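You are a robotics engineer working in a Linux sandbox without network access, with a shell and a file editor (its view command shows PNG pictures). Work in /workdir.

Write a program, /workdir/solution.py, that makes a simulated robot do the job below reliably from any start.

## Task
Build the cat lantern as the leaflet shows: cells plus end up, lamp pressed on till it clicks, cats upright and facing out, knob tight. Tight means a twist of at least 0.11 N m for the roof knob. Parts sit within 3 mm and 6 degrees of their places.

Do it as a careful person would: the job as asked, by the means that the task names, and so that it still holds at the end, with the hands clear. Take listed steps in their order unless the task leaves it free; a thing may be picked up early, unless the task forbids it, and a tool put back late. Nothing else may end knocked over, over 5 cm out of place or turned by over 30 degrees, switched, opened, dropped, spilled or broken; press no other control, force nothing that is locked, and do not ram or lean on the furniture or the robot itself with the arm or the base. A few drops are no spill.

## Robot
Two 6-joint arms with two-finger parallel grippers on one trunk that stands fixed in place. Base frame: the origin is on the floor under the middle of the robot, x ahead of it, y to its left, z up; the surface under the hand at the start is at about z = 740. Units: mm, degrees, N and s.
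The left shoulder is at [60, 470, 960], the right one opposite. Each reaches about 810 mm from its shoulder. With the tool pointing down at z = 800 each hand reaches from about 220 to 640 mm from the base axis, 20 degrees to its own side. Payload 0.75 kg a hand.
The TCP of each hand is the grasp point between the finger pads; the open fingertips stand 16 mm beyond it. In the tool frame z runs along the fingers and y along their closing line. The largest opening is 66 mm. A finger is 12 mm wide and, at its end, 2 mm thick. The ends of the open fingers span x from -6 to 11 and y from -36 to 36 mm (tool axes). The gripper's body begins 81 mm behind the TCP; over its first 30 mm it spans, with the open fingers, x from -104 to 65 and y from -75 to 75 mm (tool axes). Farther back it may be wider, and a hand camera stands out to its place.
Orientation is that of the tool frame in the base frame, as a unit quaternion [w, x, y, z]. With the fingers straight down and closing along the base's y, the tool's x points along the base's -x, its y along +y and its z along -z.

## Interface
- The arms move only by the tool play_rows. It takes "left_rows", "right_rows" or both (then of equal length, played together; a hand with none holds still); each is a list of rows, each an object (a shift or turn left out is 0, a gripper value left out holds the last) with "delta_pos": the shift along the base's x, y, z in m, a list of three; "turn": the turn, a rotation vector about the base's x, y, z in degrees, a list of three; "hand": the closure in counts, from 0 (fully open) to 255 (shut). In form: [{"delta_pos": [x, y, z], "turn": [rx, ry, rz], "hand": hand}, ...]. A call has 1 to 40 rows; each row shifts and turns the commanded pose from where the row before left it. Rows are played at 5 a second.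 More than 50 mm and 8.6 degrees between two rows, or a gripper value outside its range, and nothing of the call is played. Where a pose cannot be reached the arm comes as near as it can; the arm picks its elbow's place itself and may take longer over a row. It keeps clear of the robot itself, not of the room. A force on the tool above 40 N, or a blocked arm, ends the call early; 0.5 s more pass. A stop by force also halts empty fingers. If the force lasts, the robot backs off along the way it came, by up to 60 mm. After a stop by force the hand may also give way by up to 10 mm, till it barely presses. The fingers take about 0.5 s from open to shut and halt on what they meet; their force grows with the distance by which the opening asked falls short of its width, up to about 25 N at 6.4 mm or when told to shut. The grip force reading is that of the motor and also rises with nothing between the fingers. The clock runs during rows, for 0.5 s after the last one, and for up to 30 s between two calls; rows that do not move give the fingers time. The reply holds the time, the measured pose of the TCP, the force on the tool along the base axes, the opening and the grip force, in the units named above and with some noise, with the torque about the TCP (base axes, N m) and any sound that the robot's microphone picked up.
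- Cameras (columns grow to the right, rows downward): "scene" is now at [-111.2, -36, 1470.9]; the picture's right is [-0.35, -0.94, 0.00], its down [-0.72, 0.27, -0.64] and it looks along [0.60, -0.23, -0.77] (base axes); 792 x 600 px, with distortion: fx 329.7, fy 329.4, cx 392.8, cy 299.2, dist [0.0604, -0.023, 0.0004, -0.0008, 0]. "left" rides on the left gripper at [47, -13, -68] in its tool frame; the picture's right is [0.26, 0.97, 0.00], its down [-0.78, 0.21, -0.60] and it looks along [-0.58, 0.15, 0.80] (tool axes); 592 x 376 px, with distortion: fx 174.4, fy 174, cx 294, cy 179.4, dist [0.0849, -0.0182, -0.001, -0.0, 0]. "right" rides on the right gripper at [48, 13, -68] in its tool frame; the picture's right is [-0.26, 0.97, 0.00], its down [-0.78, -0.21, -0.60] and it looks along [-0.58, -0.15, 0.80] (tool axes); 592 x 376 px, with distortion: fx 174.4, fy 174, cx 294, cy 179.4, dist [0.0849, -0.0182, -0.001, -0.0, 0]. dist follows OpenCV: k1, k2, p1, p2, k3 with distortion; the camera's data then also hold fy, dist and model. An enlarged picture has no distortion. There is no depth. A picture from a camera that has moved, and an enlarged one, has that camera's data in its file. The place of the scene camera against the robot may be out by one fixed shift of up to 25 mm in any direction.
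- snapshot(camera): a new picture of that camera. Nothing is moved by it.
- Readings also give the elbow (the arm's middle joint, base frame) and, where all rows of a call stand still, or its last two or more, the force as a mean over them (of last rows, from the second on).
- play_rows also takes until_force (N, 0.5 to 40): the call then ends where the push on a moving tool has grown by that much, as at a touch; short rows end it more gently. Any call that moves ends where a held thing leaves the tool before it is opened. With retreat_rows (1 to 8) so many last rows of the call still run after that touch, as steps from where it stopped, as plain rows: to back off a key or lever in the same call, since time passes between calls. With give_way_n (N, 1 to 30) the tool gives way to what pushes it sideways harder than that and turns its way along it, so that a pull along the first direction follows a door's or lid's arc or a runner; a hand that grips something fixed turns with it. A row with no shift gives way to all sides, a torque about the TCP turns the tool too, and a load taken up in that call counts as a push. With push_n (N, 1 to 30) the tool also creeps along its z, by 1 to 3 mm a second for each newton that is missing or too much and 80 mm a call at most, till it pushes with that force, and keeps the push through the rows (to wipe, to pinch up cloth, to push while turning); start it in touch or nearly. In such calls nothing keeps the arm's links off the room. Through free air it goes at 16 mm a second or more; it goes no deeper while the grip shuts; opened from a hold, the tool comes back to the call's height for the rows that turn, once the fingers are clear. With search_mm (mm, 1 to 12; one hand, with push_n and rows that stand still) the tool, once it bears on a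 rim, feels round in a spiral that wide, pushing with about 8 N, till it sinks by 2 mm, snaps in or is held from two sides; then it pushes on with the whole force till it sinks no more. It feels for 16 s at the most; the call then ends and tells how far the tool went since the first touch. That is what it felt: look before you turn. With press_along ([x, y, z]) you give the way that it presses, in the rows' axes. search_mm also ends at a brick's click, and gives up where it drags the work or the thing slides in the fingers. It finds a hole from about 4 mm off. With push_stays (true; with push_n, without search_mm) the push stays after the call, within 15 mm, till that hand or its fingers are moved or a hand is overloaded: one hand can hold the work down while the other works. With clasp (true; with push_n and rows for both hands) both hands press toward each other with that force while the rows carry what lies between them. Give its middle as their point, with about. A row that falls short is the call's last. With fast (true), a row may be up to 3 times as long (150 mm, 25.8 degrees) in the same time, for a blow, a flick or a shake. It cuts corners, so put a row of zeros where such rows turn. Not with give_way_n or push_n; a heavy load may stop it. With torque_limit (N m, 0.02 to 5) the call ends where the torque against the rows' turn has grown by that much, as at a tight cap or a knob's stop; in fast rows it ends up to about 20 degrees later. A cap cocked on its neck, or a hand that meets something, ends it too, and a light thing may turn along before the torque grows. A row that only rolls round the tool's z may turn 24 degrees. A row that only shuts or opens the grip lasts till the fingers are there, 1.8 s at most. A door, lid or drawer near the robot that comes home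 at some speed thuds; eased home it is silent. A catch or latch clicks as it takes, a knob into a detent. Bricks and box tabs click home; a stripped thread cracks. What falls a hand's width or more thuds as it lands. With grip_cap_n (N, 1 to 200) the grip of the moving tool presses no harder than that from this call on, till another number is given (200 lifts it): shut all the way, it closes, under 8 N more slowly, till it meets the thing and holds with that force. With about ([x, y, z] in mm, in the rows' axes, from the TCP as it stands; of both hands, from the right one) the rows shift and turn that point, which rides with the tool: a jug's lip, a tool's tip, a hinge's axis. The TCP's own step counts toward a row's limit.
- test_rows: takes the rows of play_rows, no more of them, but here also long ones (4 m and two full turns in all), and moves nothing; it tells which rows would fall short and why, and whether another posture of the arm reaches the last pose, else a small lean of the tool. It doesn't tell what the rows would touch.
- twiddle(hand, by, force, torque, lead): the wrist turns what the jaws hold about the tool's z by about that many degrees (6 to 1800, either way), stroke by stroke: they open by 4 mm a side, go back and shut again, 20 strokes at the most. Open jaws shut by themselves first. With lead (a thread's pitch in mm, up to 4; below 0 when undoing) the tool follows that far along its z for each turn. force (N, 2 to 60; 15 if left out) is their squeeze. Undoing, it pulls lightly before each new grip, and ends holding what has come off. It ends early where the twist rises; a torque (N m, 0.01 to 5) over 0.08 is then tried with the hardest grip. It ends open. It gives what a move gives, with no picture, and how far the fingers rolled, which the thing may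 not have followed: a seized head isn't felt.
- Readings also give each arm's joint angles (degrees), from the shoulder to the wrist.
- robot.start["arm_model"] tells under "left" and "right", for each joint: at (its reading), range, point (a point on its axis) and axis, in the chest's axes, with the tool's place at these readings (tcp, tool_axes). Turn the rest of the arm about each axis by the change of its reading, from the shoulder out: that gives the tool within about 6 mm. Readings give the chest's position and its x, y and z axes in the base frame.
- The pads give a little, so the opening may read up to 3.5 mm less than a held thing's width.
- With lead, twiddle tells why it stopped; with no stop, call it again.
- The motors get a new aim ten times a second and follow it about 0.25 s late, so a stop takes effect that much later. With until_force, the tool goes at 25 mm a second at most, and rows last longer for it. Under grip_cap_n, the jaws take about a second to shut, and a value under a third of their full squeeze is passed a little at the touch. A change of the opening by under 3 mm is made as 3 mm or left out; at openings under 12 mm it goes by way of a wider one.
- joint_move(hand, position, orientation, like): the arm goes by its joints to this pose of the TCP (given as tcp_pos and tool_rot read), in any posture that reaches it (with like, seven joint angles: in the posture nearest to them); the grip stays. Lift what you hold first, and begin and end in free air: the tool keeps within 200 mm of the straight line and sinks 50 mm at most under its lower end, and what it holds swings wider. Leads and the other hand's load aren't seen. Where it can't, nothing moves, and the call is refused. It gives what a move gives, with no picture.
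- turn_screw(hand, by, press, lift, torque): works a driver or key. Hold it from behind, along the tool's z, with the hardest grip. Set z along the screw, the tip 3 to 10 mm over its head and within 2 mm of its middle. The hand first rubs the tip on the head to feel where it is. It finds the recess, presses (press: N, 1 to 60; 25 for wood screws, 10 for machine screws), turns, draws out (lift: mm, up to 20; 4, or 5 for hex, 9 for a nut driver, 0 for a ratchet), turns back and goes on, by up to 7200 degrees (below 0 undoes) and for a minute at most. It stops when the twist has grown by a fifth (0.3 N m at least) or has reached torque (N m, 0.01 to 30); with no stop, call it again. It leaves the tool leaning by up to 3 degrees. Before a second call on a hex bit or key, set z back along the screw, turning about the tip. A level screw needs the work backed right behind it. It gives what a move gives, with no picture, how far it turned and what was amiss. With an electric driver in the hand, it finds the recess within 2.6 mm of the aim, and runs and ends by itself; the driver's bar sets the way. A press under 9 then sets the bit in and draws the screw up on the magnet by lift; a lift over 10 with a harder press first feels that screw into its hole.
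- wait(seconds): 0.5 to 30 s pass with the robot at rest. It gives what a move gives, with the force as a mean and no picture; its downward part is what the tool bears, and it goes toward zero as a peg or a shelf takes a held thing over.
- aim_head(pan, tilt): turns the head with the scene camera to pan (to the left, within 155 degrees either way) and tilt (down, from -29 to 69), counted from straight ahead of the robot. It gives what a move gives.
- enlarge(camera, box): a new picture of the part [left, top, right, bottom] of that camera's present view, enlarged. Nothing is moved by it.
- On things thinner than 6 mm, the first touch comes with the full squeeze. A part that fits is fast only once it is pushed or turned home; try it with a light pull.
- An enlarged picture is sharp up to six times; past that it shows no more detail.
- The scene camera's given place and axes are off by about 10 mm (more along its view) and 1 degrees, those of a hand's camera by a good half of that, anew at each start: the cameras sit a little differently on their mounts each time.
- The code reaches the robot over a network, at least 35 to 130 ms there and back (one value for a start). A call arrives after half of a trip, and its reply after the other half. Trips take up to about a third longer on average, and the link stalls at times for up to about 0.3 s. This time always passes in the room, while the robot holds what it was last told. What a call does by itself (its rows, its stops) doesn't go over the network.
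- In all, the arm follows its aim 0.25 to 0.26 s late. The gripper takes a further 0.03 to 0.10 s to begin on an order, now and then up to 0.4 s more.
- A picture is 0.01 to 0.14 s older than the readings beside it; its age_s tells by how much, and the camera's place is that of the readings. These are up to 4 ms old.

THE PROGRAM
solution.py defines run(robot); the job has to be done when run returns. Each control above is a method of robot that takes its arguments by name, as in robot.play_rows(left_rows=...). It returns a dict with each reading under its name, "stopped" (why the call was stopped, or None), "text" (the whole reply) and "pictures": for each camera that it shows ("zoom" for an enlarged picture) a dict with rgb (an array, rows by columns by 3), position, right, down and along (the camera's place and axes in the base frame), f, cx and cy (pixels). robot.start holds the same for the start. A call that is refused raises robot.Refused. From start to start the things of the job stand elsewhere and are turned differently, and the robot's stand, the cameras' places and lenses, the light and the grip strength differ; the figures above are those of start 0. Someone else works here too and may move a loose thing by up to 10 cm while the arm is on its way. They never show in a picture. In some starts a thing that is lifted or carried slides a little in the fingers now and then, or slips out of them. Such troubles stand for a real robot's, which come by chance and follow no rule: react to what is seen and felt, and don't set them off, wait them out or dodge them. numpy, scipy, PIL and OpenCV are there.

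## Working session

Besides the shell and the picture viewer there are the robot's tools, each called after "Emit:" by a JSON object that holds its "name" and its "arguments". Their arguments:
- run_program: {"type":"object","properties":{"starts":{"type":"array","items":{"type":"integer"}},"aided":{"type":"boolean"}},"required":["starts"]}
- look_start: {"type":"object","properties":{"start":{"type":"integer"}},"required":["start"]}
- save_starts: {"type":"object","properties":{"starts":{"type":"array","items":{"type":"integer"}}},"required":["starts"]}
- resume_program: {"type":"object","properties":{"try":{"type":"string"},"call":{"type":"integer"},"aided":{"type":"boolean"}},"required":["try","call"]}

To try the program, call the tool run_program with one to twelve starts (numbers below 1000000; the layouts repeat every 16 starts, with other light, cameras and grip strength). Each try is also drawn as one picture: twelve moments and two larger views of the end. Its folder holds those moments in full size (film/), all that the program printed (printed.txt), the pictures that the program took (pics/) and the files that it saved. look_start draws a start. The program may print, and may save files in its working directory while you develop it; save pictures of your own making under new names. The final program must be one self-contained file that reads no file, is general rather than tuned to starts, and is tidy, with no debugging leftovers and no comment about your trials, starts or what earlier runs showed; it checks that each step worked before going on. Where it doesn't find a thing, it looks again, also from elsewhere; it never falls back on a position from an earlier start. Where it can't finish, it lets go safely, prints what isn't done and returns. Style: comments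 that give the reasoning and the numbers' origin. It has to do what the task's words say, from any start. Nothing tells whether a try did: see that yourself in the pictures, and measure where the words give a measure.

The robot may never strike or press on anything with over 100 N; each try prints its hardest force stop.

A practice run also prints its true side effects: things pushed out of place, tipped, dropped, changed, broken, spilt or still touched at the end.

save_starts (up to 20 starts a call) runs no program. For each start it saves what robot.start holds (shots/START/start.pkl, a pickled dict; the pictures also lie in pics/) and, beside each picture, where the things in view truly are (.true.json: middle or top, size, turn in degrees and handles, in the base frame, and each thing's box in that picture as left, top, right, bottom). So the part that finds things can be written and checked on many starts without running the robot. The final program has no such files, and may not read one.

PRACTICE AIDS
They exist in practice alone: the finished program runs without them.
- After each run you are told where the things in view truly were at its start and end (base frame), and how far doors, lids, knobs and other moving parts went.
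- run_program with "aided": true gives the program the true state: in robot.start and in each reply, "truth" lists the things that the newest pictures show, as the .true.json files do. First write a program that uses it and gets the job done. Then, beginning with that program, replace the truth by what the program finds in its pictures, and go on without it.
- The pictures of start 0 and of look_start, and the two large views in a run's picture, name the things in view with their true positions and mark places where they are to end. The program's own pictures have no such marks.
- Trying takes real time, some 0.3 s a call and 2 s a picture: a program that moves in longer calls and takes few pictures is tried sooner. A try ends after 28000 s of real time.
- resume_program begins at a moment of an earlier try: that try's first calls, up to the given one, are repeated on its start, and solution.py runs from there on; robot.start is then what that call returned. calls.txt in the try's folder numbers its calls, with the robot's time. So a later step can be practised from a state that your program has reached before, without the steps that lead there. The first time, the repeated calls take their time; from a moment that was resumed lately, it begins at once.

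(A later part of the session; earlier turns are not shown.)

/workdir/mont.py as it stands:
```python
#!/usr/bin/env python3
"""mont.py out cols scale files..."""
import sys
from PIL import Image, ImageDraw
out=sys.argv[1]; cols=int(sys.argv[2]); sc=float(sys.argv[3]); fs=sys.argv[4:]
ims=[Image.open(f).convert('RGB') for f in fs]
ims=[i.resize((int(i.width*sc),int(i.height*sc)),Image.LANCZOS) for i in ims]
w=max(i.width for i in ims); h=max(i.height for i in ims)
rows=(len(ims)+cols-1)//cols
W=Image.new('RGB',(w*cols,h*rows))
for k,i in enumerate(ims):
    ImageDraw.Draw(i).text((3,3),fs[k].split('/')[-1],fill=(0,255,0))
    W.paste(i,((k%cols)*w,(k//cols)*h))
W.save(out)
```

```bash
cd /workdir; cat src/30_vision.py; cat dev/k.py; cat solution.py
```

```text
# ---------------------------------------------------------------- seeing
# Poses are measured by laying the edges of the shapes over those of a picture.

class Frame:
    """An uncertain pose in a parent frame (the board, if none), and the shape that stands there."""

    def __init__(self, T, cov=None, parent=None, shape=None):
        self.T, self.cov, self.parent, self.shape = T, cov, parent, shape

    def place(self):
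        return self.T if self.parent is None else self.parent.place() @ self.T

    def rides_on(self, other):
        return self is other or self.parent is not None and self.parent.rides_on(other)

    def attach(self, parent):
        self.T = self.place() if parent is None else inv(parent.place()) @ self.place()
        self.parent = parent


class View:
    """An enlarged picture (these have no distortion) and the frame of its camera."""

    def __init__(self, picture, camera):
        self.camera = camera
        self.f, self.centre = picture['f'], np.array([picture['cx'], picture['cy']])
        self.rgb = np.asarray(picture['rgb'], np.float32)
        self.size = np.array(self.rgb.shape[1::-1])
        self.smooth = cv2.GaussianBlur(self.rgb, (0, 0), 0.9)
        self.gx = cv2.Sobel(self.smooth, cv2.CV_32F, 1, 0, scale=1 / 8)
        self.gy = cv2.Sobel(self.smooth, cv2.CV_32F, 0, 1, scale=1 / 8)
        # Most pixels lie on no edge, so the median slope is the camera's grain.
        self.faint = max(2.0, 2.5 * np.median(np.hypot(self.gx[::3, ::3], self.gy[::3, ::3])))
        self.distances = None

    def pixels(self, points):
        """Where points given in the camera's axes show."""
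        return points[..., :2] / np.maximum(points[..., 2:], 1e-6) * self.f + self.centre

    def project(self, points):
        return self.pixels(carry(inv(self.camera.place()), points))

    def rays(self, pixels):
        flat = (np.asarray(pixels, float) - self.centre) / self.f
        return np.concatenate([flat, np.ones_like(flat[..., :1])], -1)

    def on_level(self, pixels, z):
        """The points at height z that these pixels show."""
        T = self.camera.place()
        way = self.rays(pixels) @ T[:3, :3].T
        return T[:3, 3] + way * ((z - T[2, 3]) / way[..., 2:])

    def inside(self, pixels, border=4):
        return ((pixels > border) & (pixels < self.size - 1 - border)).all(-1)

    def read(self, image, pixels):
        grid = np.asarray(pixels, np.float32).reshape(len(pixels), -1, 2)
        values = cv2.remap(image, grid, None, cv2.INTER_LINEAR, borderMode=cv2.BORDER_REPLICATE)
        return values.reshape(*np.shape(pixels)[:-1], -1)

    def edge_distances(self):
        """For each of 8 directions, every pixel's distance to the nearest edge that faces that way."""
        if self.distances is None:
            best = np.argmax(self.gx ** 2 + self.gy ** 2, 2)[..., None]
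            gx, gy = (np.take_along_axis(g, best, 2)[..., 0] for g in (self.gx, self.gy))
            found = cv2.Canny((gx * 16).astype(np.int16), (gy * 16).astype(np.int16),
                              16 * self.faint, 16 * 1.8 * self.faint, L2gradient=True) > 0
            way = np.arctan2(gy, gx) * (8 / np.pi)
            self.distances = np.array([cv2.distanceTransform(
                (~found | (np.abs(wrapped(way - k, 8)) > 0.9)).astype(np.uint8), cv2.DIST_L2, 3)
                for k in range(8)])
        return self.distances

    def surfaces(self, things):
        """The triangles that face the camera within its view, in its axes, and whose they are."""
        back = inv(self.camera.place())
        low, high = self.rays([[0, 0], self.size])[:, :2]
        found, owners = [np.zeros((0, 3, 3))], [np.zeros((0, 2), int)]
        for k, thing in enumerate(things):
            t = carry(back @ thing.place(), thing.shape.triangles)
            out = (t[..., :2] < low * t[..., 2:]).all(1) | (t[..., :2] > high * t[..., 2:]).all(1)
            keep = np.flatnonzero(~out.any(1))
            keep = keep[(np.cross(t[keep, 0], t[keep, 1]) * t[keep, 2]).sum(1) < 0]
            found.append(t[keep])
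            owners.append(np.c_[np.full(len(keep), k), keep])
        return np.concatenate(found), np.concatenate(owners)

    def cast(self, triangles, pixels):
        """The depth of the nearest of these triangles at each pixel, and its index (-1 for none)."""
        rays = self.rays(pixels).astype(np.float32)
        sides = np.cross(triangles, np.roll(triangles, -1, axis=1))
        volume = (sides[:, 0] * triangles[:, 2]).sum(1)
        walls = unit(sides).astype(np.float32)
        depth, index = np.full(len(rays), np.inf), np.full(len(rays), -1)
        for start in range(0, len(rays), 1000):
            i, j = np.nonzero(np.logical_and.reduce([rays[start:start + 1000] @ walls[:, k].T <= 0
                                                     for k in range(3)]))
            i += start
            far = volume[j] / np.minimum((rays[i] * sides[j].sum(1)).sum(1), -1e-9)
            order = np.argsort(-far)
            depth[i[order]], index[i[order]] = far[order], j[order]
        return depth, index


class Outline:
    """Points along those edges of some things that a view should show."""

    def __init__(self, view, things, others, most=700):
        self.view, self.things = view, things
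        back = inv(view.camera.place())
        ends, owner = [], []
        for k, thing in enumerate(things):
            T, shape = back @ thing.place(), thing.shape
            e = carry(T, shape.edges)
            facing = ((shape.normals @ T[:3, :3].T) * unit(e[:, :1])).sum(2) < 0
            shows = (facing[:, 0] != facing[:, 1]) | (shape.sharp & facing.any(1))
            ends.append(e[shows & (e[..., 2].max(1) > 20)])
            owner.append(np.full(len(ends[-1]), k))
        ends, owner = np.concatenate(ends), np.concatenate(owner)
        # Cut edges short 20 mm before the camera, then space points evenly in the picture.
        for a, b in ((0, 1), (1, 0)):
            near = ends[:, a, 2] < 20
            part = (20 - ends[near, a, 2:]) / (ends[near, b, 2:] - ends[near, a, 2:])
            ends[near, a] += part * (ends[near, b] - ends[near, a])
        px = view.pixels(ends)
        length = norm(px[:, 1] - px[:, 0], axis=1)
        length[(px < 0).all(1).any(1) | (px > view.size).all(1).any(1)] = 0
        total = np.cumsum(length)
        along = np.arange(2, total[-1] if len(total) else 0, 4.0)
        edge = np.searchsorted(total, along)
        part = (1 - (total[edge] - along) / length[edge])[:, None]
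        pixels = px[edge, 0] * (1 - part) + px[edge, 1] * part
        keep = np.flatnonzero(view.inside(pixels, 6))
        keep = keep[::1 + len(keep) // (2 * most)]
        edge, part, pixels = edge[keep], part[keep], pixels[keep]
        depth = 1 / ((1 - part[:, 0]) / ends[edge, 0, 2] + part[:, 0] / ends[edge, 1, 2])
        solid = things + [t for t in others if t not in things]
        front = view.cast(view.surfaces(solid)[0], pixels)[0]
        keep = np.flatnonzero(front > depth - 0.3)
        edge = edge[keep]
        self.pixels, self.owner = pixels[keep], owner[edge]
        self.points = view.rays(self.pixels) * depth[keep, None]
        self.normal = unit(px[edge, 1] - px[edge, 0]) @ [[0, 1], [-1, 0]]
        # An edge is found to about 0.4 pixel, and the shapes are true to about 0.1 mm.
        self.noise = np.hypot(0.4, 0.1 * view.f / depth[keep])

    def motion(self, free):
        """How each point moves in the picture with a change of the free frames: points x 2 x 6n."""
        view, p = self.view, self.points
        lens = np.zeros((len(p), 2, 3))
        lens[:, 0, 0] = lens[:, 1, 1] = view.f / p[:, 2]
        lens[:, :, 2] = -view.f * p[:, :2] / p[:, 2:] ** 2
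        columns = []
        for frame in free:
            T = inv(view.camera.place()) @ frame.place()
            sign = np.array([int(t.rides_on(frame)) for t in self.things]) - view.camera.rides_on(frame)
            swing = np.cross(T[:3, :3].T, (p - T[:3, 3])[:, None]).transpose(0, 2, 1) * RAD
            columns.append(np.concatenate([lens @ T[:3, :3], lens @ swing], 2) * sign[self.owner, None, None])
        return np.concatenate(columns, 2)

    def candidates(self, reach):
        """The three clearest edges across each point: their offsets in pixels and their weights."""
        view, steps = self.view, np.arange(-reach - 1, reach + 2)
        spots = self.pixels[:, None] + steps[:, None] * self.normal[:, None]
        n, gx, gy = self.normal[:, None, None], view.read(view.gx, spots), view.read(view.gy, spots)
        across = norm(gx * n[..., 0] + gy * n[..., 1], axis=2) / 1.5
        aslant = norm(gx * n[..., 1] - gy * n[..., 0], axis=2) / 1.5
        a, b, c = across[:, :-2], across[:, 1:-1], across[:, 2:]
        peak = (b > a) & (b >= c) & (b > view.faint) & (aslant[:, 1:-1] < 0.6 * b)
        offset = steps[1:-1] + 0.5 * (a - c) / np.minimum(a - 2 * b + c, -1e-6) * peak
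        weight = peak * b / (b + 3 * view.faint)
        best = np.argsort(-weight, 1)[:, :3]
        return np.take_along_axis(offset, best, 1), np.take_along_axis(weight, best, 1)

    def agreement(self):
        """Which points have an edge of the picture right under them."""
        if not len(self.pixels):
            return np.zeros(0, bool)
        offset, weight = self.candidates(4)
        return ((weight > 0) & (np.abs(offset) < 0.8 + 1.5 * self.noise[:, None])).any(1)


def block_diagonal(blocks):
    M = np.zeros((6 * len(blocks),) * 2)
    for k, b in enumerate(blocks):
        M[6 * k:6 * k + 6, 6 * k:6 * k + 6] = b
    return M


def search(outlines, free, cov):
    """The change, within the reach of cov, that brings the outlines nearest to edges of the pictures.

    Many guesses are scored, and the best ones bred, while the tolerated distance shrinks.
    """
    random = np.random.default_rng(0)
    root = np.linalg.cholesky(cov)
    picks = [slice(None, None, 1 + len(o.pixels) // 220) for o in outlines]
    moves = [o.motion(free)[pick] @ root for o, pick in zip(outlines, picks)]
    flat = np.concatenate(moves).reshape(-1, len(cov))
    power, axes = np.linalg.eigh(flat.T @ flat / len(flat))
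    swing = np.sqrt(np.maximum(power, 1e-9))
    tolerance = 1.5
    while np.prod(np.maximum(1, 2.5 * swing / tolerance)) > 3000:
        tolerance *= 1.15
    guesses = random.standard_normal((4000, len(cov))) * 1.25 * (swing > 0.3 * tolerance)
    guesses[0] = 0
    while True:
        score = -0.004 * (guesses ** 2).sum(1)
        for o, pick, move in zip(outlines, picks, moves):
            distances = o.view.edge_distances()
            way = np.round(np.arctan2(o.normal[pick, 1], o.normal[pick, 0]) * 8 / np.pi).astype(int) % 8
            u, v = (np.clip(np.float32(guesses) @ np.float32(move[:, k] @ axes).T + o.pixels[pick, k] + 0.5,
                            0, o.view.size[k] - 1).astype(np.int32) for k in (0, 1))
            near = distances[way, v, u] / tolerance
            score += (1 / (1 + near * near)).sum(1) / (len(flat) / 2)
        best = guesses[np.argsort(-score)[:50]]
        if tolerance <= 1.5:
            return root @ axes @ best[0]
        jitter = np.minimum(0.7 * tolerance / swing, 0.4)
        guesses = np.r_[best, np.repeat(best, 24, 0) + random.standard_normal((1200, len(cov))) * jitter]
        tolerance = max(1.5, 0.7 * tolerance)


def fit(views, things, free, others, wide=True):
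    """Moves the free frames till the things lie on the pictures' edges, within their covariances.

    Returns the share of the outline that agrees, the number of its points and the new covariances.
    """
    first = [frame.T for frame in free]
    cov = block_diagonal([frame.cov for frame in free])
    prior = np.linalg.inv(cov)
    information = prior
    for reach in ((0,) if wide else ()) + (6, 3):
        outlines = [o for o in (Outline(view, things, others) for view in views) if len(o.pixels) > 5]
        if not outlines:
            return 0.0, 0, [frame.cov for frame in free]
        if reach == 0:
            step = search(outlines, free, cov)
        else:
            J = np.concatenate([(o.motion(free) * o.normal[..., None]).sum(1) for o in outlines])
            offset, weight = (np.concatenate(c) for c in zip(*(o.candidates(reach) for o in outlines)))
            noise = np.concatenate([o.noise for o in outlines])[:, None]
            gone = np.concatenate([change_of(T, frame.T) for T, frame in zip(first, free)])
            step = np.zeros(len(cov))
            for slack in np.geomspace(reach / 2.5, reach / 8, 7):
                miss = offset - (J @ step)[:, None]
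                like = weight * np.exp(-0.5 * miss ** 2 / (slack ** 2 + noise ** 2))
                # Neighbouring points err alike, so about eight of them count as one.
                share = like / (like.sum(1, keepdims=True) + 0.15) / noise ** 2 / 8
                information = prior + (J * share.sum(1)[:, None]).T @ J
                step = np.linalg.solve(information, J.T @ (share * offset).sum(1) - prior @ gone)
        for k, frame in enumerate(free):
            frame.T = nudged(frame.T, step[6 * k:6 * k + 6])
    agree = ((weight > 0) & (np.abs(offset - (J @ step)[:, None]) < 0.6 + 1.5 * noise)).any(1)
    after = np.linalg.inv(information)
    return agree.mean(), len(agree), [after[k:k + 6, k:k + 6] for k in range(0, len(after), 6)]
import numpy as np, pickle, time
from scipy.spatial.transform import Rotation as Rot
def q2R(q): return Rot.from_quat([q[1],q[2],q[3],q[0]]).as_matrix()
DOWN=np.diag([-1.,1,-1])
def Rz(a): return Rot.from_euler('z',a,degrees=True).as_matrix()
def Ry(a): return Rot.from_euler('y',a,degrees=True).as_matrix()
def Rx(a): return Rot.from_euler('x',a,degrees=True).as_matrix()
class B:
    def __init__(s,robot):
        s.r=robot; s.last=robot.start; s.log=[]
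        s.cmd={h:(np.array(robot.start[h+'_tcp_pos']),q2R(robot.start[h+'_tool_rot'])) for h in('left','right')}
    def rows(s,h,p,R,step=30,ang=7,n=None,hand=None):
        p0,R0=s.cmd[h]; d=np.array(p)-p0; w=Rot.from_matrix(R@R0.T).as_rotvec(degrees=True)
        n=n or max(1,int(np.ceil(max(np.linalg.norm(d)/step,np.linalg.norm(w)/ang))))
        row={'delta_pos':[float(x) for x in d/n/1000],'turn':[float(x) for x in w/n]}
        if hand is not None: row['hand']=hand
        s.cmd[h]=(np.array(p,float),R)
        return [row]*n
    def go(s,h,p,R=None,tag='',**k):
        if R is None: R=s.cmd[h][1]
        t=time.time()
        r=s.r.play_rows(**{h+'_rows':s.rows(h,p,R,**k)})
        s.note(h,r,tag,t)
        return r
    def note(s,h,r,tag,t):
        s.last=r
        e=np.array(r[h+'_tcp_pos'])-s.cmd[h][0]; w=Rot.from_matrix(q2R(r[h+'_tool_rot'])@s.cmd[h][1].T).as_rotvec(degrees=True)
        print(tag,r['t'],'%.1f'%(time.time()-t),np.round(s.cmd[h][0],1),r[h+'_tcp_pos'],'e',np.round(e,1),np.round(w,1),'F',r[h+'_ft_force'],r['stopped'] or '')
        s.log.append(dict(tag=tag,h=h,cmd=s.cmd[h],r={k:v for k,v in r.items() if k!='pictures'}))
    def pic(s,cam,box=None,tag=''):
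        t=time.time()
        r=s.r.snapshot(camera=cam) if box is None else s.r.enlarge(camera=cam,box=[int(x) for x in box])
        p=list(r['pictures'].values())[0]
        s.log.append(dict(tag=tag,cam=cam,box=box,pic=p,truth=r.get('truth'),r={k:v for k,v in s.last.items() if k!='pictures'}))
        print('pic',tag,cam,'%.1f'%(time.time()-t),p['rgb'].shape,p['f'])
        return p,r
    def save(s): pickle.dump(s.log,open('log.pkl','wb'))
SH={'left':np.array([60.,470,960]),'right':np.array([60.,-470,960])}
L1,L2,L3=np.hypot(59.55,300),300.,199.744
OFF=np.degrees(np.arctan2(59.55,300))
def fk(h,q):
    R=Rz(q[0])@Ry(q[1]); p=SH[h]+R@[59.55,0,300]
    R=R@Ry(q[2]); p=p+R@[0,0,L2]
    R=R@Rz(q[3])@Ry(q[4])@Rz(q[5])
    return p+R@[0,0,L3],R
def ik(h,p,R):
    w=np.array(p)-R[:,2]*L3-SH[h]; d=np.linalg.norm(w)
    c=(d*d-L1*L1-L2*L2)/(2*L1*L2)
    if abs(c)>1: return None
    e=np.arccos(c); q1=np.degrees(np.arctan2(w[1],w[0]))
    a=np.arctan2(np.hypot(w[0],w[1]),w[2])-np.arctan2(L2*np.sin(e),L1+L2*c)
    q2=np.degrees(a)-OFF; q3=np.degrees(e)+OFF
    M=(Rz(q1)@Ry(q2+q3)).T@R
    return np.array([q1,q2,q3,np.degrees(np.arctan2(M[1,2],M[0,2])),np.degrees(np.arccos(np.clip(M[2,2],-1,1))),np.degrees(np.arctan2(M[2,1],-M[2,0]))])
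def tool(az,tilt,roll=0): return Rz(az)@Ry(180-tilt)@Rz(roll)
def proj(c,P):
    d=np.atleast_2d(P)-c['position']; z=d@c['along']; x=d@c['right']/z; y=d@c['down']/z
    if 'dist' in c:
        r2=x*x+y*y; k=1+c['dist'][0]*r2+c['dist'][1]*r2*r2; x=x*k;y=y*k
    return np.c_[c['cx']+c['f']*x,c['cy']+c.get('fy',c['f'])*y]
def goq(b,h,p,R,tag='',hand=None):
    q0=ik(h,*b.cmd[h]); q1=ik(h,p,R)
    if q1 is None: print('unreachable',tag); return None
    n=1
    while True:
        Ps=[fk(h,q0+(q1-q0)*k/n) for k in range(n+1)]
        if all(np.linalg.norm(a[0]-c[0])<40 and Rot.from_matrix(a[1]@c[1].T).magnitude()<np.radians(8) for a,c in zip(Ps,Ps[1:])): break
        n+=1
    rows=[]
    for P in Ps[1:]: rows+=b.rows(h,*P,n=1,hand=hand)
    rows+=[{}]
    t=time.time()
    for i in range(0,len(rows),40): r=b.r.play_rows(**{h+'_rows':rows[i:i+40]})
    b.note(h,r,tag,t); return r
def zoom(b,h,c,P,k,tag=''):
    u,v=proj(c,P)[0]; W,H=c['rgb'].shape[1::-1]; w=W/k/2; hh=H/k/2
    u=np.clip(u,w,W-w); v=np.clip(v,hh,H-hh)
    return b.pic(h,[u-w,v-hh,u+w,v+hh],tag)
import numpy as np, pickle, time
from scipy.spatial.transform import Rotation as Rot
def q2R(q): return Rot.from_quat([q[1],q[2],q[3],q[0]]).as_matrix()
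DOWN=np.diag([-1.,1,-1])
def Rz(a): return Rot.from_euler('z',a,degrees=True).as_matrix()
def Ry(a): return Rot.from_euler('y',a,degrees=True).as_matrix()
def Rx(a): return Rot.from_euler('x',a,degrees=True).as_matrix()
class B:
    def __init__(s,robot):
        s.r=robot; s.last=robot.start; s.log=[]
        s.cmd={h:(np.array(robot.start[h+'_tcp_pos']),q2R(robot.start[h+'_tool_rot'])) for h in('left','right')}
    def rows(s,h,p,R,step=30,ang=7,n=None,hand=None):
        p0,R0=s.cmd[h]; d=np.array(p)-p0; w=Rot.from_matrix(R@R0.T).as_rotvec(degrees=True)
        n=n or max(1,int(np.ceil(max(np.linalg.norm(d)/step,np.linalg.norm(w)/ang))))
        row={'delta_pos':[float(x) for x in d/n/1000],'turn':[float(x) for x in w/n]}
        if hand is not None: row['hand']=hand
        s.cmd[h]=(np.array(p,float),R)
        return [row]*n
    def go(s,h,p,R=None,tag='',**k):
        if R is None: R=s.cmd[h][1]
        t=time.time()
        r=s.r.play_rows(**{h+'_rows':s.rows(h,p,R,**k)})
        s.note(h,r,tag,t)
        return r
    def note(s,h,r,tag,t):
        s.last=r
        e=np.array(r[h+'_tcp_pos'])-s.cmd[h][0]; w=Rot.from_matrix(q2R(r[h+'_tool_rot'])@s.cmd[h][1].T).as_rotvec(degrees=True)
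        print(tag,r['t'],'%.1f'%(time.time()-t),np.round(s.cmd[h][0],1),r[h+'_tcp_pos'],'e',np.round(e,1),np.round(w,1),'F',r[h+'_ft_force'],r['stopped'] or '')
        s.log.append(dict(tag=tag,h=h,cmd=s.cmd[h],r={k:v for k,v in r.items() if k!='pictures'}))
    def pic(s,cam,box=None,tag=''):
        t=time.time()
        r=s.r.snapshot(camera=cam) if box is None else s.r.enlarge(camera=cam,box=[int(x) for x in box])
        p=list(r['pictures'].values())[0]
        s.log.append(dict(tag=tag,cam=cam,box=box,pic=p,truth=r.get('truth'),r={k:v for k,v in s.last.items() if k!='pictures'}))

        return p,r
    def save(s): pickle.dump(s.log,open('log.pkl','wb'))
SH={'left':np.array([60.,470,960]),'right':np.array([60.,-470,960])}
L1,L2,L3=np.hypot(59.55,300),300.,199.744
OFF=np.degrees(np.arctan2(59.55,300))
def fk(h,q):
    R=Rz(q[0])@Ry(q[1]); p=SH[h]+R@[59.55,0,300]
    R=R@Ry(q[2]); p=p+R@[0,0,L2]
    R=R@Rz(q[3])@Ry(q[4])@Rz(q[5])
    return p+R@[0,0,L3],R
def ik(h,p,R):
    w=np.array(p)-R[:,2]*L3-SH[h]; d=np.linalg.norm(w)
    c=(d*d-L1*L1-L2*L2)/(2*L1*L2)
    if abs(c)>1: return None
    e=np.arccos(c); q1=np.degrees(np.arctan2(w[1],w[0]))
    a=np.arctan2(np.hypot(w[0],w[1]),w[2])-np.arctan2(L2*np.sin(e),L1+L2*c)
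    q2=np.degrees(a)-OFF; q3=np.degrees(e)+OFF
    M=(Rz(q1)@Ry(q2+q3)).T@R
    return np.array([q1,q2,q3,np.degrees(np.arctan2(M[1,2],M[0,2])),np.degrees(np.arccos(np.clip(M[2,2],-1,1))),np.degrees(np.arctan2(M[2,1],-M[2,0]))])
def tool(az,tilt,roll=0): return Rz(az)@Ry(180-tilt)@Rz(roll)
def proj(c,P):
    d=np.atleast_2d(P)-c['position']; z=d@c['along']; x=d@c['right']/z; y=d@c['down']/z
    if 'dist' in c:
        r2=x*x+y*y; k=1+c['dist'][0]*r2+c['dist'][1]*r2*r2; x=x*k;y=y*k
    return np.c_[c['cx']+c['f']*x,c['cy']+c.get('fy',c['f'])*y]
def goq(b,h,p,R,tag='',hand=None):
    q0=ik(h,*b.cmd[h]); q1=ik(h,p,R)
    if q1 is None: print('unreachable',tag); return None
    n=1
    while True:
        Ps=[fk(h,q0+(q1-q0)*k/n) for k in range(n+1)]
        if all(np.linalg.norm(a[0]-c[0])<40 and Rot.from_matrix(a[1]@c[1].T).magnitude()<np.radians(8) for a,c in zip(Ps,Ps[1:])): break
        n+=1
    rows=[]
    for P in Ps[1:]: rows+=b.rows(h,*P,n=1,hand=hand)
    rows+=[{}]
    t=time.time()
    for i in range(0,len(rows),40): r=b.r.play_rows(**{h+'_rows':rows[i:i+40]})
    b.note(h,r,tag,t); return r
def zoom(b,h,c,P,k,tag=''):
    u,v=proj(c,P)[0]; W,H=c['rgb'].shape[1::-1]; w=W/k/2; hh=H/k/2
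    u=np.clip(u,w,W-w); v=np.clip(v,hh,H-hh)
    return b.pic(h,[u-w,v-hh,u+w,v+hh],tag)
import cv2, io, contextlib
def run(robot):
    buf=io.StringIO()
    with contextlib.redirect_stdout(buf): b=work(robot)
    open('out.txt','w').write(buf.getvalue())
    for l in b.log:
        if 'pic' in l: l['pic']=dict(l['pic'],rgb=cv2.imencode('.jpg',l['pic']['rgb'],[cv2.IMWRITE_JPEG_QUALITY,97,cv2.IMWRITE_JPEG_SAMPLING_FACTOR,cv2.IMWRITE_JPEG_SAMPLING_FACTOR_444])[1]); l['truth']=None
    b.save()
    print(buf.getvalue()[-2600:])
def work(robot):
    b=B(robot)
    for h in b.cmd: b.cmd[h]=(b.cmd[h][0]+[0,0,8],DOWN)
    home={'left':([300,560,1080],tool(20,0)),'right':([300,-560,1080],tool(-20,0))}
    for h in home: goq(b,h,*home[h])
    robot.aim_head(pan=-3,tilt=50)
    c,_=b.pic('scene',None,'sc')
    zoom(b,'scene',c,[400,-30,780],2,'board'); zoom(b,'scene',c,[400,-30,780],1,'board')
    # right hand horizontal, pointing +y, rolled to show several sides
    P=np.array([330,-30,1050.])
    for roll in (0,45,90,135,175):
        goq(b,'right',P,tool(90,85,roll-90),'side'); zoom(b,'scene',c,P+[0,-90,0],2.5,'side%d'%roll)
        if roll in(0,90): zoom(b,'scene',c,P+[0,-20,0],6,'tip%d'%roll)
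        if roll==0: b.go('right',P,hand=210,n=3); zoom(b,'scene',c,P+[0,-20,0],6,'tip%d'%roll)
    goq(b,'right',P,tool(90,85,0),'side')
    # face to face
    for y in (80,30,0,-10):
        r=goq(b,'left',[330,y+10,1050],tool(-90,85,90),'face',hand=150); print([x for x in r['text'].split('\n') if ':' not in x[:22]])
    zoom(b,'scene',c,P,3,'face')
    b.pic('left',[0,0,592,376],'facel')
    goq(b,'left',[330,120,1050],tool(-90,85,90),'face')
    goq(b,'right',P+[0,0,-30],tool(90,45,0),'v',hand=230)
    for y in (80,30,10,0):
        r=goq(b,'left',[330,y,1020],tool(-90,45,0),'vee',hand=230); print([x for x in r['text'].split('\n') if ':' not in x[:22]])
    zoom(b,'scene',c,P,2,'vee')
    goq(b,'left',[330,120,1020],tool(-90,45,0),'vee',hand=0)
    goq(b,'right',*home['right'])
    goq(b,'left',[330,150,930],tool(-70,0,0),'deck',hand=0); b.pic('left',[0,0,592,376],'deck')
    goq(b,'left',[330,250,1000],tool(-70,0,-60),'deck',hand=0); b.pic('left',[0,0,592,376],'deck')
    return b
```

```bash
cd /workdir; cat dev/ld.py dev/pm.py dev/bundle.py; cat dev/a3.py; cat runs/006_start10/out.txt; ls runs/006_start10/pics
```

```text
from bundle import *
import k as K
def load(run):
    L=pickle.load(open(f'/workdir/runs/{run}/log.pkl','rb'))
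    for l in L:
        if 'pic' in l and l['pic']['rgb'].ndim<3: l['pic']['rgb']=cv2.imdecode(l['pic']['rgb'],1)
    return L
def rq(l,h): return K.ik(h,l['r'][h+'_tcp_pos'],K.q2R(l['r'][h+'_tool_rot']))
np.set_printoptions(precision=2,suppress=True,linewidth=200)
exec(open('/workdir/src/20_shapes.py').read())
def static():
    return [Frame(at(),shape=BASE),Frame(at(),shape=BOARD),Frame(at(*FRAME_REST),shape=FRAME)]+[Frame(at(*p,1,-90),shape=POST) for p in POST_HOLDERS]+[Frame(at(*p,.3)@pose(R=turn(Y*2.3)),shape=PANEL) for p in PANEL_RACKS]
# parametric models for measuring
exec(open('/workdir/src/10_geometry.py').read()); exec(open('/workdir/src/30_vision.py').read())
import pickle
BROWN,GREY,BLACK,WOOD,CREAM,ORANGE,STEEL,WHITE,BLUE,GOLD,AMBER,YELLOW=[(150,80,50),(70,65,65),(25,20,18),(215,180,115),(215,200,175),(245,150,40),(170,160,150),(240,235,230),(40,40,110),(210,160,50),(235,170,100),(240,220,100)]
def tri(flat,apex):
    # truncated triangle, apex toward -x, flat side toward +x
    out=[]
    for k in range(3):
        y=(apex-flat*0.5)/np.sin(60*RAD)
        out+=[turn(Z*120*k)@[flat,-y,0],turn(Z*120*k)@[flat,y,0]]
    return np.array(out)[:,:2]
P=dict(plR=68,plH=8,plC=1,R=54,wW=7.5,wH=17,sH=21,sF=7.3,sA=10.3,sf=3.6,sa=6.6,sc=1.2,scz=1.5,cR=14.5,cO=9.5,cI=7.7,cH=27,cC=.6,rR=4,rH=69,rC=1,
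 chD=63.5,chW=7,chL=28,chH=6,bx=270,by=730,bc=1,hO=10,hI=8,hH=12,kO=10.5,kI=8,kH=10,kx=-87,ky=245,rL=55,rW=11,rHt=12,rl=48,rw=4.5,
 px=-8,py=122,nx=-8,ny=245,nt=2,nW=46,nH=70,pR=8.7,pg=1.9,pi=4,pT=83,pc=1,pP=91,pr=2.8,pk=2.5,pq=1.2,pyaw=0,pz=1,
 fx=66,fy=-170,fz=9,fH=8,fW=10,fO=9,fi=3.2,fc=4.6,fcz=1.5,fb=.7)
def base(p):
    g=type('o',(),p)
    plate=lathe([(g.plR,0),(g.plR,g.plH-g.plC),(g.plR-g.plC,g.plH)],BROWN,6,30)
    wall=block(g.wW,g.R-8,g.plH,g.wH,BROWN).moved(at(g.R*np.cos(30*RAD))).around(6)
    sock=loft([(tri(g.sF,g.sA),g.plH),(tri(g.sF,g.sA),g.sH),(tri(g.sf+g.sc,g.sa+g.sc),g.sH),(tri(g.sf,g.sa),g.sH-g.scz),(tri(g.sf,g.sa),g.plH+.5)],BROWN).moved(at(g.R)).around(6,30)
    cup=lathe([(g.cO,g.plH),(g.cO,g.cH),(g.cI+g.cC,g.cH),(g.cI,g.cH-g.cC),(g.cI,g.plH+1)],BROWN).moved(at(g.cR)).around(3)
    rod=lathe([(g.rR,g.plH),(g.rR,g.rH-g.rC),(g.rR-g.rC,g.rH)],STEEL,16)
    return joined(plate,wall,sock,cup,rod)
def board(p):
    g=type('o',(),p)
    s=[loft([(rectangle(g.bx,g.by),-14),(rectangle(g.bx,g.by),0)],WOOD),block(g.chW,g.chL,0,g.chH,GREY).moved(at(g.chD)).around(3)]
    for i in range(3):
        s.append(lathe([(g.kO,0),(g.kO,g.kH),(g.kI,g.kH),(g.kI,.5)],GREY).moved(at(g.kx,g.ky+45*i)))
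        for j in range(2):
            s.append(lathe([(g.hO,0),(g.hO,g.hH),(g.hI,g.hH),(g.hI,.5)],GREY).moved(at(g.px+55*i,g.py+50*j)))
            s.append(loft([(rectangle(g.rW,g.rL),0),(rectangle(g.rW,g.rL),g.rHt),(rectangle(g.rw,g.rl),g.rHt),(rectangle(g.rw,g.rl),.5)],GREY).moved(at(g.px+55*i,g.ny+80*j)))
    return joined(*s)
def rib(g,c):
    # rib toward -x between grooves at +-120 deg
    R=g.pR-c; w=g.pg+c
    a=np.degrees(np.arcsin(w/R))
    arc=[R*heading(t)[:2] for t in np.linspace(120+a,240-a,5)]
    inner=[(turn(Z*240)@[g.pi,-w,0])[:2],(turn(Z*120)@[g.pi,w,0])[:2]]
    return np.array(arc+inner)
def post(p):
    g=type('o',(),p)
    ribs=loft([(rib(g,0),12),(rib(g,0),g.pT-g.pc),(rib(g,g.pc),g.pT)],BLACK).around(3)
    core=lathe([(g.pi+.4,0),(g.pi+.4,g.pT)],BLACK,6,30)
    pin=lathe([(g.pr,g.pT),(g.pr,g.pP-g.pk),(g.pq,g.pP)],BLACK,12)
    return joined(ribs,core,pin)
def panel(p):
    g=type('o',(),p)
    return block(3,g.nW,0,g.nH,CREAM)
def frame(p):
    g=type('o',(),p)
    bar=loft([(rectangle(g.fW,g.R-14),0),(rectangle(g.fW,g.R-14),g.fH-g.fb),(rectangle(g.fW-2*g.fb,g.R-14),g.fH)],ORANGE).moved(at(g.R*np.cos(30*RAD))).around(6)
    eye=lathe([(g.fO,0),(g.fO,g.fH),(g.fc,g.fH),(g.fi,g.fH-g.fcz),(g.fi,.3)],ORANGE,16).moved(at(g.R)).around(6,30)
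    return joined(bar,eye)
def scene(p):
    g=type('o',(),p)
    T=[Frame(at(),shape=base(p)),Frame(at(),shape=board(p))]
    ps=post(p); pn=panel(p)
    for i in range(3):
        for j in range(2):
            T.append(Frame(at(g.px+55*i,g.py+50*j,g.pz,g.pyaw),shape=ps))
            T.append(Frame(at(g.nx+55*i,g.ny+80*j,.3)@pose(R=turn(Y*g.nt)),shape=pn))
    T.append(Frame(at(g.fx,g.fy,g.fz),shape=frame(p)))
    return T
def campose(c,origin):
    R=np.array([c['right'],c['down'],c['along']]).T
    return pose(c['position']-origin,Rotation.from_matrix(R).as_matrix())
def overlay(v,things,others=(),sc=1,title=''):
    im=cv2.resize(v.rgb.astype('u1'),None,fx=sc,fy=sc,interpolation=cv2.INTER_CUBIC)
    o=Outline(v,things,list(others),most=3000); ok=o.agreement()
    for q,a in zip(o.pixels,ok):
        cv2.circle(im,tuple(np.round(((q+.5)*sc-.5)*8).astype(int)),6,(0,255,0) if a else (255,0,255),-1,cv2.LINE_AA,3)
    cv2.putText(im,title,(3,14),0,.5,(0,255,255),1)
    return im
def sheet(ims,out='/workdir/pics/a.png',cols=3):
    h=max(i.shape[0] for i in ims); w=max(i.shape[1] for i in ims)
    W=np.zeros((h*((len(ims)+cols-1)//cols),w*cols,3),'u1')
    for k,i in enumerate(ims): W[k//cols*h:k//cols*h+i.shape[0],k%cols*w:k%cols*w+i.shape[1]]=i
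    cv2.imwrite(out,W[...,::-1])
from pm import *
def attach(o):
    # edge index and fraction of each sample
    o.ei=np.zeros(len(o.points),int); o.et=np.zeros(len(o.points))
    for k,t in enumerate(o.things):
        m=np.flatnonzero(o.owner==k)
        if not len(m): continue
        q=carry(inv(t.place())@o.view.camera.place(),o.points[m]); e=t.shape.edges
        d=e[:,1]-e[:,0]; s=np.clip(((q[:,None]-e[:,0])*d).sum(2)/np.maximum((d*d).sum(1),1e-9),0,1)
        j=np.argmin(norm(q[:,None]-e[:,0]-s[...,None]*d,axis=2),1)
        o.ei[m]=j; o.et[m]=s[np.arange(len(m)),j]
def pix(o,things):
    W=np.zeros((len(o.points),3))
    for k,t in enumerate(things):
        m=o.owner==k
        if m.any():
            e=t.shape.edges[o.ei[m]]; W[m]=carry(t.place(),e[:,0]+o.et[m,None]*(e[:,1]-e[:,0]))
    return o.view.project(W)
def bundle(views,cams,make,P,names,reaches=(8,8,6,5,4,3,3),sig=2.,others=lambda v:[],most=1500):
    # make(P) -> list of things, or function view -> list of things
    for reach in reaches:
        def get(S,v): return S(v) if callable(S) else S
        S=make(P); Sd=[make({**P,n:P[n]+.02}) for n in names]
        Js=[];offs=[];ws=[];ns=[]
        for v in views:
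            o=Outline(v,get(S,v),others(v),most=most)
            if len(o.pixels)<5: continue
            attach(o); p0=pix(o,get(S,v))
            Jp=np.array([((pix(o,get(s,v))-p0)*o.normal).sum(1)/.02 for s in Sd]).T.reshape(len(p0),-1)
            g=v.read(v.gx,o.pixels[:,None])[:,0].sum(1)*o.normal[:,0]+v.read(v.gy,o.pixels[:,None])[:,0].sum(1)*o.normal[:,1]
            Js.append(np.c_[Jp,(o.motion(cams)*o.normal[...,None]).sum(1),np.sign(g)])
            a,b=o.candidates(reach); offs.append(a); ws.append(b); ns.append(o.noise)
        J=np.concatenate(Js); off=np.concatenate(offs); w=np.concatenate(ws); noise=np.concatenate(ns)[:,None]
        pri=np.diag(np.r_[np.ones(len(names))/sig**2,np.concatenate([1/np.diag(c.cov) for c in cams]),4.])
        step=np.zeros(len(pri))
        for slack in np.geomspace(reach/2,reach/8,12):
            miss=off-(J@step)[:,None]; like=w*np.exp(-.5*miss**2/(slack**2+noise**2))
            sh=like/(like.sum(1,keepdims=True)+.1)/noise**2/8
            I=pri+(J*sh.sum(1)[:,None]).T@J; step=np.linalg.solve(I,J.T@(sh*off).sum(1))
        for k,n in enumerate(names): P[n]+=step[k]
        for k,c in enumerate(cams): c.T=nudged(c.T,step[len(names)+6*k:][:6])
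        miss=np.abs(off-(J@step)[:,None]); ok=((w>0)&(miss<1)).any(1)
        print('reach',reach,'agree %.3f'%ok.mean(),'bias %.2f'%step[-1])
    sd=np.sqrt(np.diag(np.linalg.inv(I)))
    print(' '.join('%s=%.2f(%.2f)'%(n,P[n],s) for n,s in zip(names,sd)))
from ld import *
out=pickle.load(open('cal.pkl','rb'))
def links(h,q):
    R1=K.Rz(q[0]); R2=R1@K.Ry(q[1]); e=K.SH[h]+R2@[59.55,0,300]; R3=R2@K.Ry(q[2]); w=e+R3@[0,0,300]; R4=R3@K.Rz(q[3]); R5=R4@K.Ry(q[4]); R6=R5@K.Rz(q[5])
    T=pose(w+R6@[0,0,K.L3],R6)
    return T,np.array([K.SH[h],K.SH[h],e,w,w,w]),np.array([Z,R1@Y,R1@Y,R3@Z,R4@Y,R6@Z])
def grav(h,q):
    T,p,a=links(h,q); e,w=p[2],p[3]
    ms=[(1,.79,K.SH[h]+(e-K.SH[h])*.68),(2,.32,e+(w-e)*.35),(3,.41,e+(w-e)*.84),(4,.115,w+T[:3,2]*45),(5,.6,w+T[:3,2]*120-T[:3,0]*12)]
    return np.array([sum(m*9.81*np.cross((c-p[j])/1000,-Z)@a[j] for l,m,c in ms if l>=j) for j in range(6)])
from scipy.optimize import least_squares
for run,rows0 in out.items():
  for h in('right','left'):
    rows=[r for r in rows0 if r['h']==h and r['tag']=='cal']; O=rows[0]['O']
    G=np.array([grav(h,r['q']) for r in rows]); Q=np.array([r['q'] for r in rows]); dq=np.sign(np.diff(Q,axis=0,prepend=Q[:1]))
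    M0=inv(links(h,rows[0]['q'])[0])@shifted(rows[0]['T0'],O)
    for r in rows: r['q']=K.ik(h,*(lambda T:(T[:3,3],T[:3,:3]))(shifted(r['T0'],O)@inv(M0)))
    def model(x,i,use):
        r=rows[i]; q=r['q']+x[:6]+x[18:24]*G[i]*use[0]+x[24:30]*np.tanh(G[i]/.03)*use[1]+x[30:36]*dq[i]*use[2]+x[36:42]*(r['q']-Q.mean(0))/57*use[3]+use[4]*(x[42:48]*np.sin(r['q']*RAD)+x[48:54]*np.cos(r['q']*RAD))
        T=links(h,q)[0]
        B=pose(K.SH[h]); T=nudged(B,x[6:12])@inv(B)@T
        return nudged(T@M0,x[12:18])
    for use in [(0,0,0,0,0),(1,0,0,0,0),(1,1,0,0,0),(1,0,1,0,0),(1,0,0,1,0),(1,0,0,0,1),(1,1,1,1,0)]:
        pri=np.r_[[2]*6,[1.5]*3,[.3]*3,[5]*3,[.7]*3,[1]*6,[.5]*6,[.3]*6,[1]*6,[1]*12]
        def res(x,raw=False):
            e=np.array([change_of(shifted(r['T'],O)@pose([0,0,90]),model(x,i,use)@pose([0,0,90])) for i,r in enumerate(rows)])
            return e if raw else np.r_[(e/[.4,.4,.4,.12,.12,.12]).ravel(),x/pri]
        s=least_squares(res,np.zeros(54),loss='soft_l1',f_scale=2); e=res(s.x,True); x=s.x
        print(run,h,use,'rms',e.std(0),'max',norm(e[:,:3],axis=1).max().round(1))
        if use in[(1,0,0,0,0),(1,1,1,1,0)]: print('    off',x[:6],'base',x[6:12],'mount',x[12:18],'\n    flex',x[18:24],*(['sign',x[24:30],'dir',x[30:36],'gain',x[36:42]] if use[1] else []))
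 2.4 2.0 [ 300.  560. 1080.] [302.4, 559.7, 1074.8] e [ 2.4 -0.3 -5.2] [-0.1  0.8  0. ] F [8.5, 3.1, 3.0] 
 6.6 3.4 [ 300. -560. 1080.] [300.8, -559.5, 1076.1] e [ 0.8  0.5 -3.9] [0.6 0.6 0.2] F [7.8, -1.7, 4.7] 
side 14.7 5.3 [ 330.  -30. 1050.] [329.7, -30.0, 1045.9] e [-0.3 -0.  -4.1] [-0.8 -0.3  0.5] F [-0.4, -1.8, 2.7] 
 16.6 1.3 [ 330.  -30. 1050.] [329.8, -30.0, 1044.0] e [-0.2  0.  -6. ] [-1.  -0.1  0.5] F [-0.3, 1.1, 2.0] 
side 26.1 7.8 [ 330.  -30. 1050.] [327.8, -29.5, 1041.9] e [-2.2  0.5 -8.1] [-1.5  0.9  0.9] F [-5.3, -4.3, -0.6] 
side 28.2 1.7 [ 330.  -30. 1050.] [329.4, -29.6, 1044.9] e [-0.6  0.4 -5.1] [-0.4 -0.6  0.5] F [-0.7, -0.1, 3.1] 
side 30.4 1.6 [ 330.  -30. 1050.] [330.0, -29.7, 1045.2] e [-0.   0.3 -4.8] [-0.2 -0.5  0.1] F [1.3, 0.4, 2.9] 
side 32.6 1.7 [ 330.  -30. 1050.] [330.9, -30.1, 1044.0] e [ 0.9 -0.1 -6. ] [-0.3 -0.  -0.2] F [1.1, 1.0, 0.3] 
side 35.7 2.3 [ 330.  -30. 1050.] [328.6, -30.1, 1041.9] e [-1.4 -0.1 -8.1] [-0.8  0.7  0.4] F [-6.0, -3.5, 0.0] 
face 42.3 5.5 [ 330.   90. 1050.] [330.3, 91.1, 1044.0] e [ 0.3  1.1 -6. ] [ 0.6 -0.3 -0.3] F [2.7, 0.4, 3.9] 
["left joints allow a turn about the tool's z of: [310.0, -30.0]"]
face 43.5 1.3 [ 330.   40. 1050.] [328.3, 43.0, 1038.8] e [ -1.7   3.  -11.2] [ 1.   0.5 -0.3] F [-7.5, 7.8, 1.3] 
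["left joints allow a turn about the tool's z of: [310.0, -30.0]"]
face 44.5 0.8 [ 330.   10. 1050.] [327.7, 13.1, 1038.0] e [ -2.3   3.1 -12. ] [ 1.2  0.2 -0.3] F [-7.9, 8.9, 1.3] 
["left joints allow a turn about the tool's z of: [310.0, -30.0]"]
face 45.5 0.8 [ 330.   -0. 1050.] [328.0, 3.3, 1037.1] e [ -2.    3.3 -12.9] [ 1.2  0.2 -0.3] F [-7.1, 8.8, 0.6] 
["left joints allow a turn about the tool's z of: [310.0, -30.0]"]
face 47.6 1.3 [ 330.  120. 1050.] [330.7, 119.8, 1038.6] e [  0.7  -0.2 -11.4] [ 1.2  0.9 -0. ] F [10.2, -7.0, -3.2] 
v 49.8 2.1 [ 330.  -30. 1020.] [329.2, -32.2, 1003.7] e [ -0.8  -2.2 -16.3] [-1.2  1.5  0.8] F [-0.7, -3.0, -3.7] 
vee 57.6 6.2 [ 330.   80. 1020.] [329.2, 84.1, 1009.6] e [ -0.8   4.1 -10.4] [0.6 1.1 0. ] F [-7.5, 7.6, -2.7] 
["left joints allow a turn about the tool's z of: [100.0, -240.0]"]
vee 58.8 1.3 [ 330.   30. 1020.] [328.2, 34.3, 1007.7] e [ -1.8   4.3 -12.3] [ 0.8  1.  -0.5] F [-7.1, 8.0, -1.8] 
["left joints allow a turn about the tool's z of: [110.0, -240.0]"]
vee 59.8 0.8 [ 330.   10. 1020.] [327.5, 13.4, 1007.2] e [ -2.5   3.4 -12.8] [ 0.8  0.8 -0.2] F [-6.7, 10.3, -1.9] 
["left joints allow a turn about the tool's z of: [110.0, -230.0]"]
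vee 60.8 0.8 [ 330.    0. 1020.] [328.1, 3.2, 1007.4] e [ -1.9   3.2 -12.6] [ 0.9  0.9 -0.1] F [-7.8, 9.8, -0.9] 
["left joints allow a turn about the tool's z of: [110.0, -230.0]"]
vee 62.5 1.3 [ 330.  120. 1020.] [330.9, 120.5, 1006.9] e [  0.9   0.5 -13.1] [1.1 1.  0. ] F [9.7, -8.9, -1.6] 
 66.9 3.5 [ 300. -560. 1080.] [302.8, -558.6, 1076.2] e [ 2.8  1.4 -3.8] [0.7 0.2 0.9] F [8.0, -1.9, 2.9] 
deck 69.1 2.0 [330. 150. 930.] [329.3, 156.6, 921.3] e [-0.7  6.6 -8.7] [ 0.6  0.6 -0. ] F [-6.0, 6.7, -1.7] 
deck 71.7 2.0 [ 330.  250. 1000.] [330.6, 247.8, 989.3] e [  0.6  -2.2 -10.7] [ 0.9  0.6 -0.3] F [9.4, -8.5, -0.2] 
000_left.json
000_left.png
000_right.json
000_right.png
000_scene.json
000_scene.png
005_scene.json
005_scene.png
006_zoom.json
006_zoom.png
007_zoom.json
007_zoom.png
010_zoom.json
010_zoom.png
011_zoom.json
011_zoom.png
013_zoom.json
013_zoom.png
017_zoom.json
017_zoom.png
019_zoom.json
019_zoom.png
020_zoom.json
020_zoom.png
023_zoom.json
023_zoom.png
025_zoom.json
025_zoom.png
033_zoom.json
033_zoom.png
034_zoom.json
034_zoom.png
043_zoom.json
043_zoom.png
048_zoom.json
048_zoom.png
050_zoom.json
050_zoom.png
```

```bash
cd /workdir; P=runs/006_start10/pics; python mont.py pics/a.png 2 1 $P/006_zoom.png $P/007_zoom.png $P/010_zoom.png $P/011_zoom.png; python mont.py pics/b.png 2 1 $P/013_zoom.png $P/017_zoom.png $P/019_zoom.png $P/020_zoom.png;  python mont.py pics/c.png 2 1 $P/023_zoom.png $P/025_zoom.png $P/033_zoom.png $P/043_zoom.png; python mont.py pics/d.png 2 1.3 $P/034_zoom.png $P/048_zoom.png $P/050_zoom.png
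```

```text
(no output)
```

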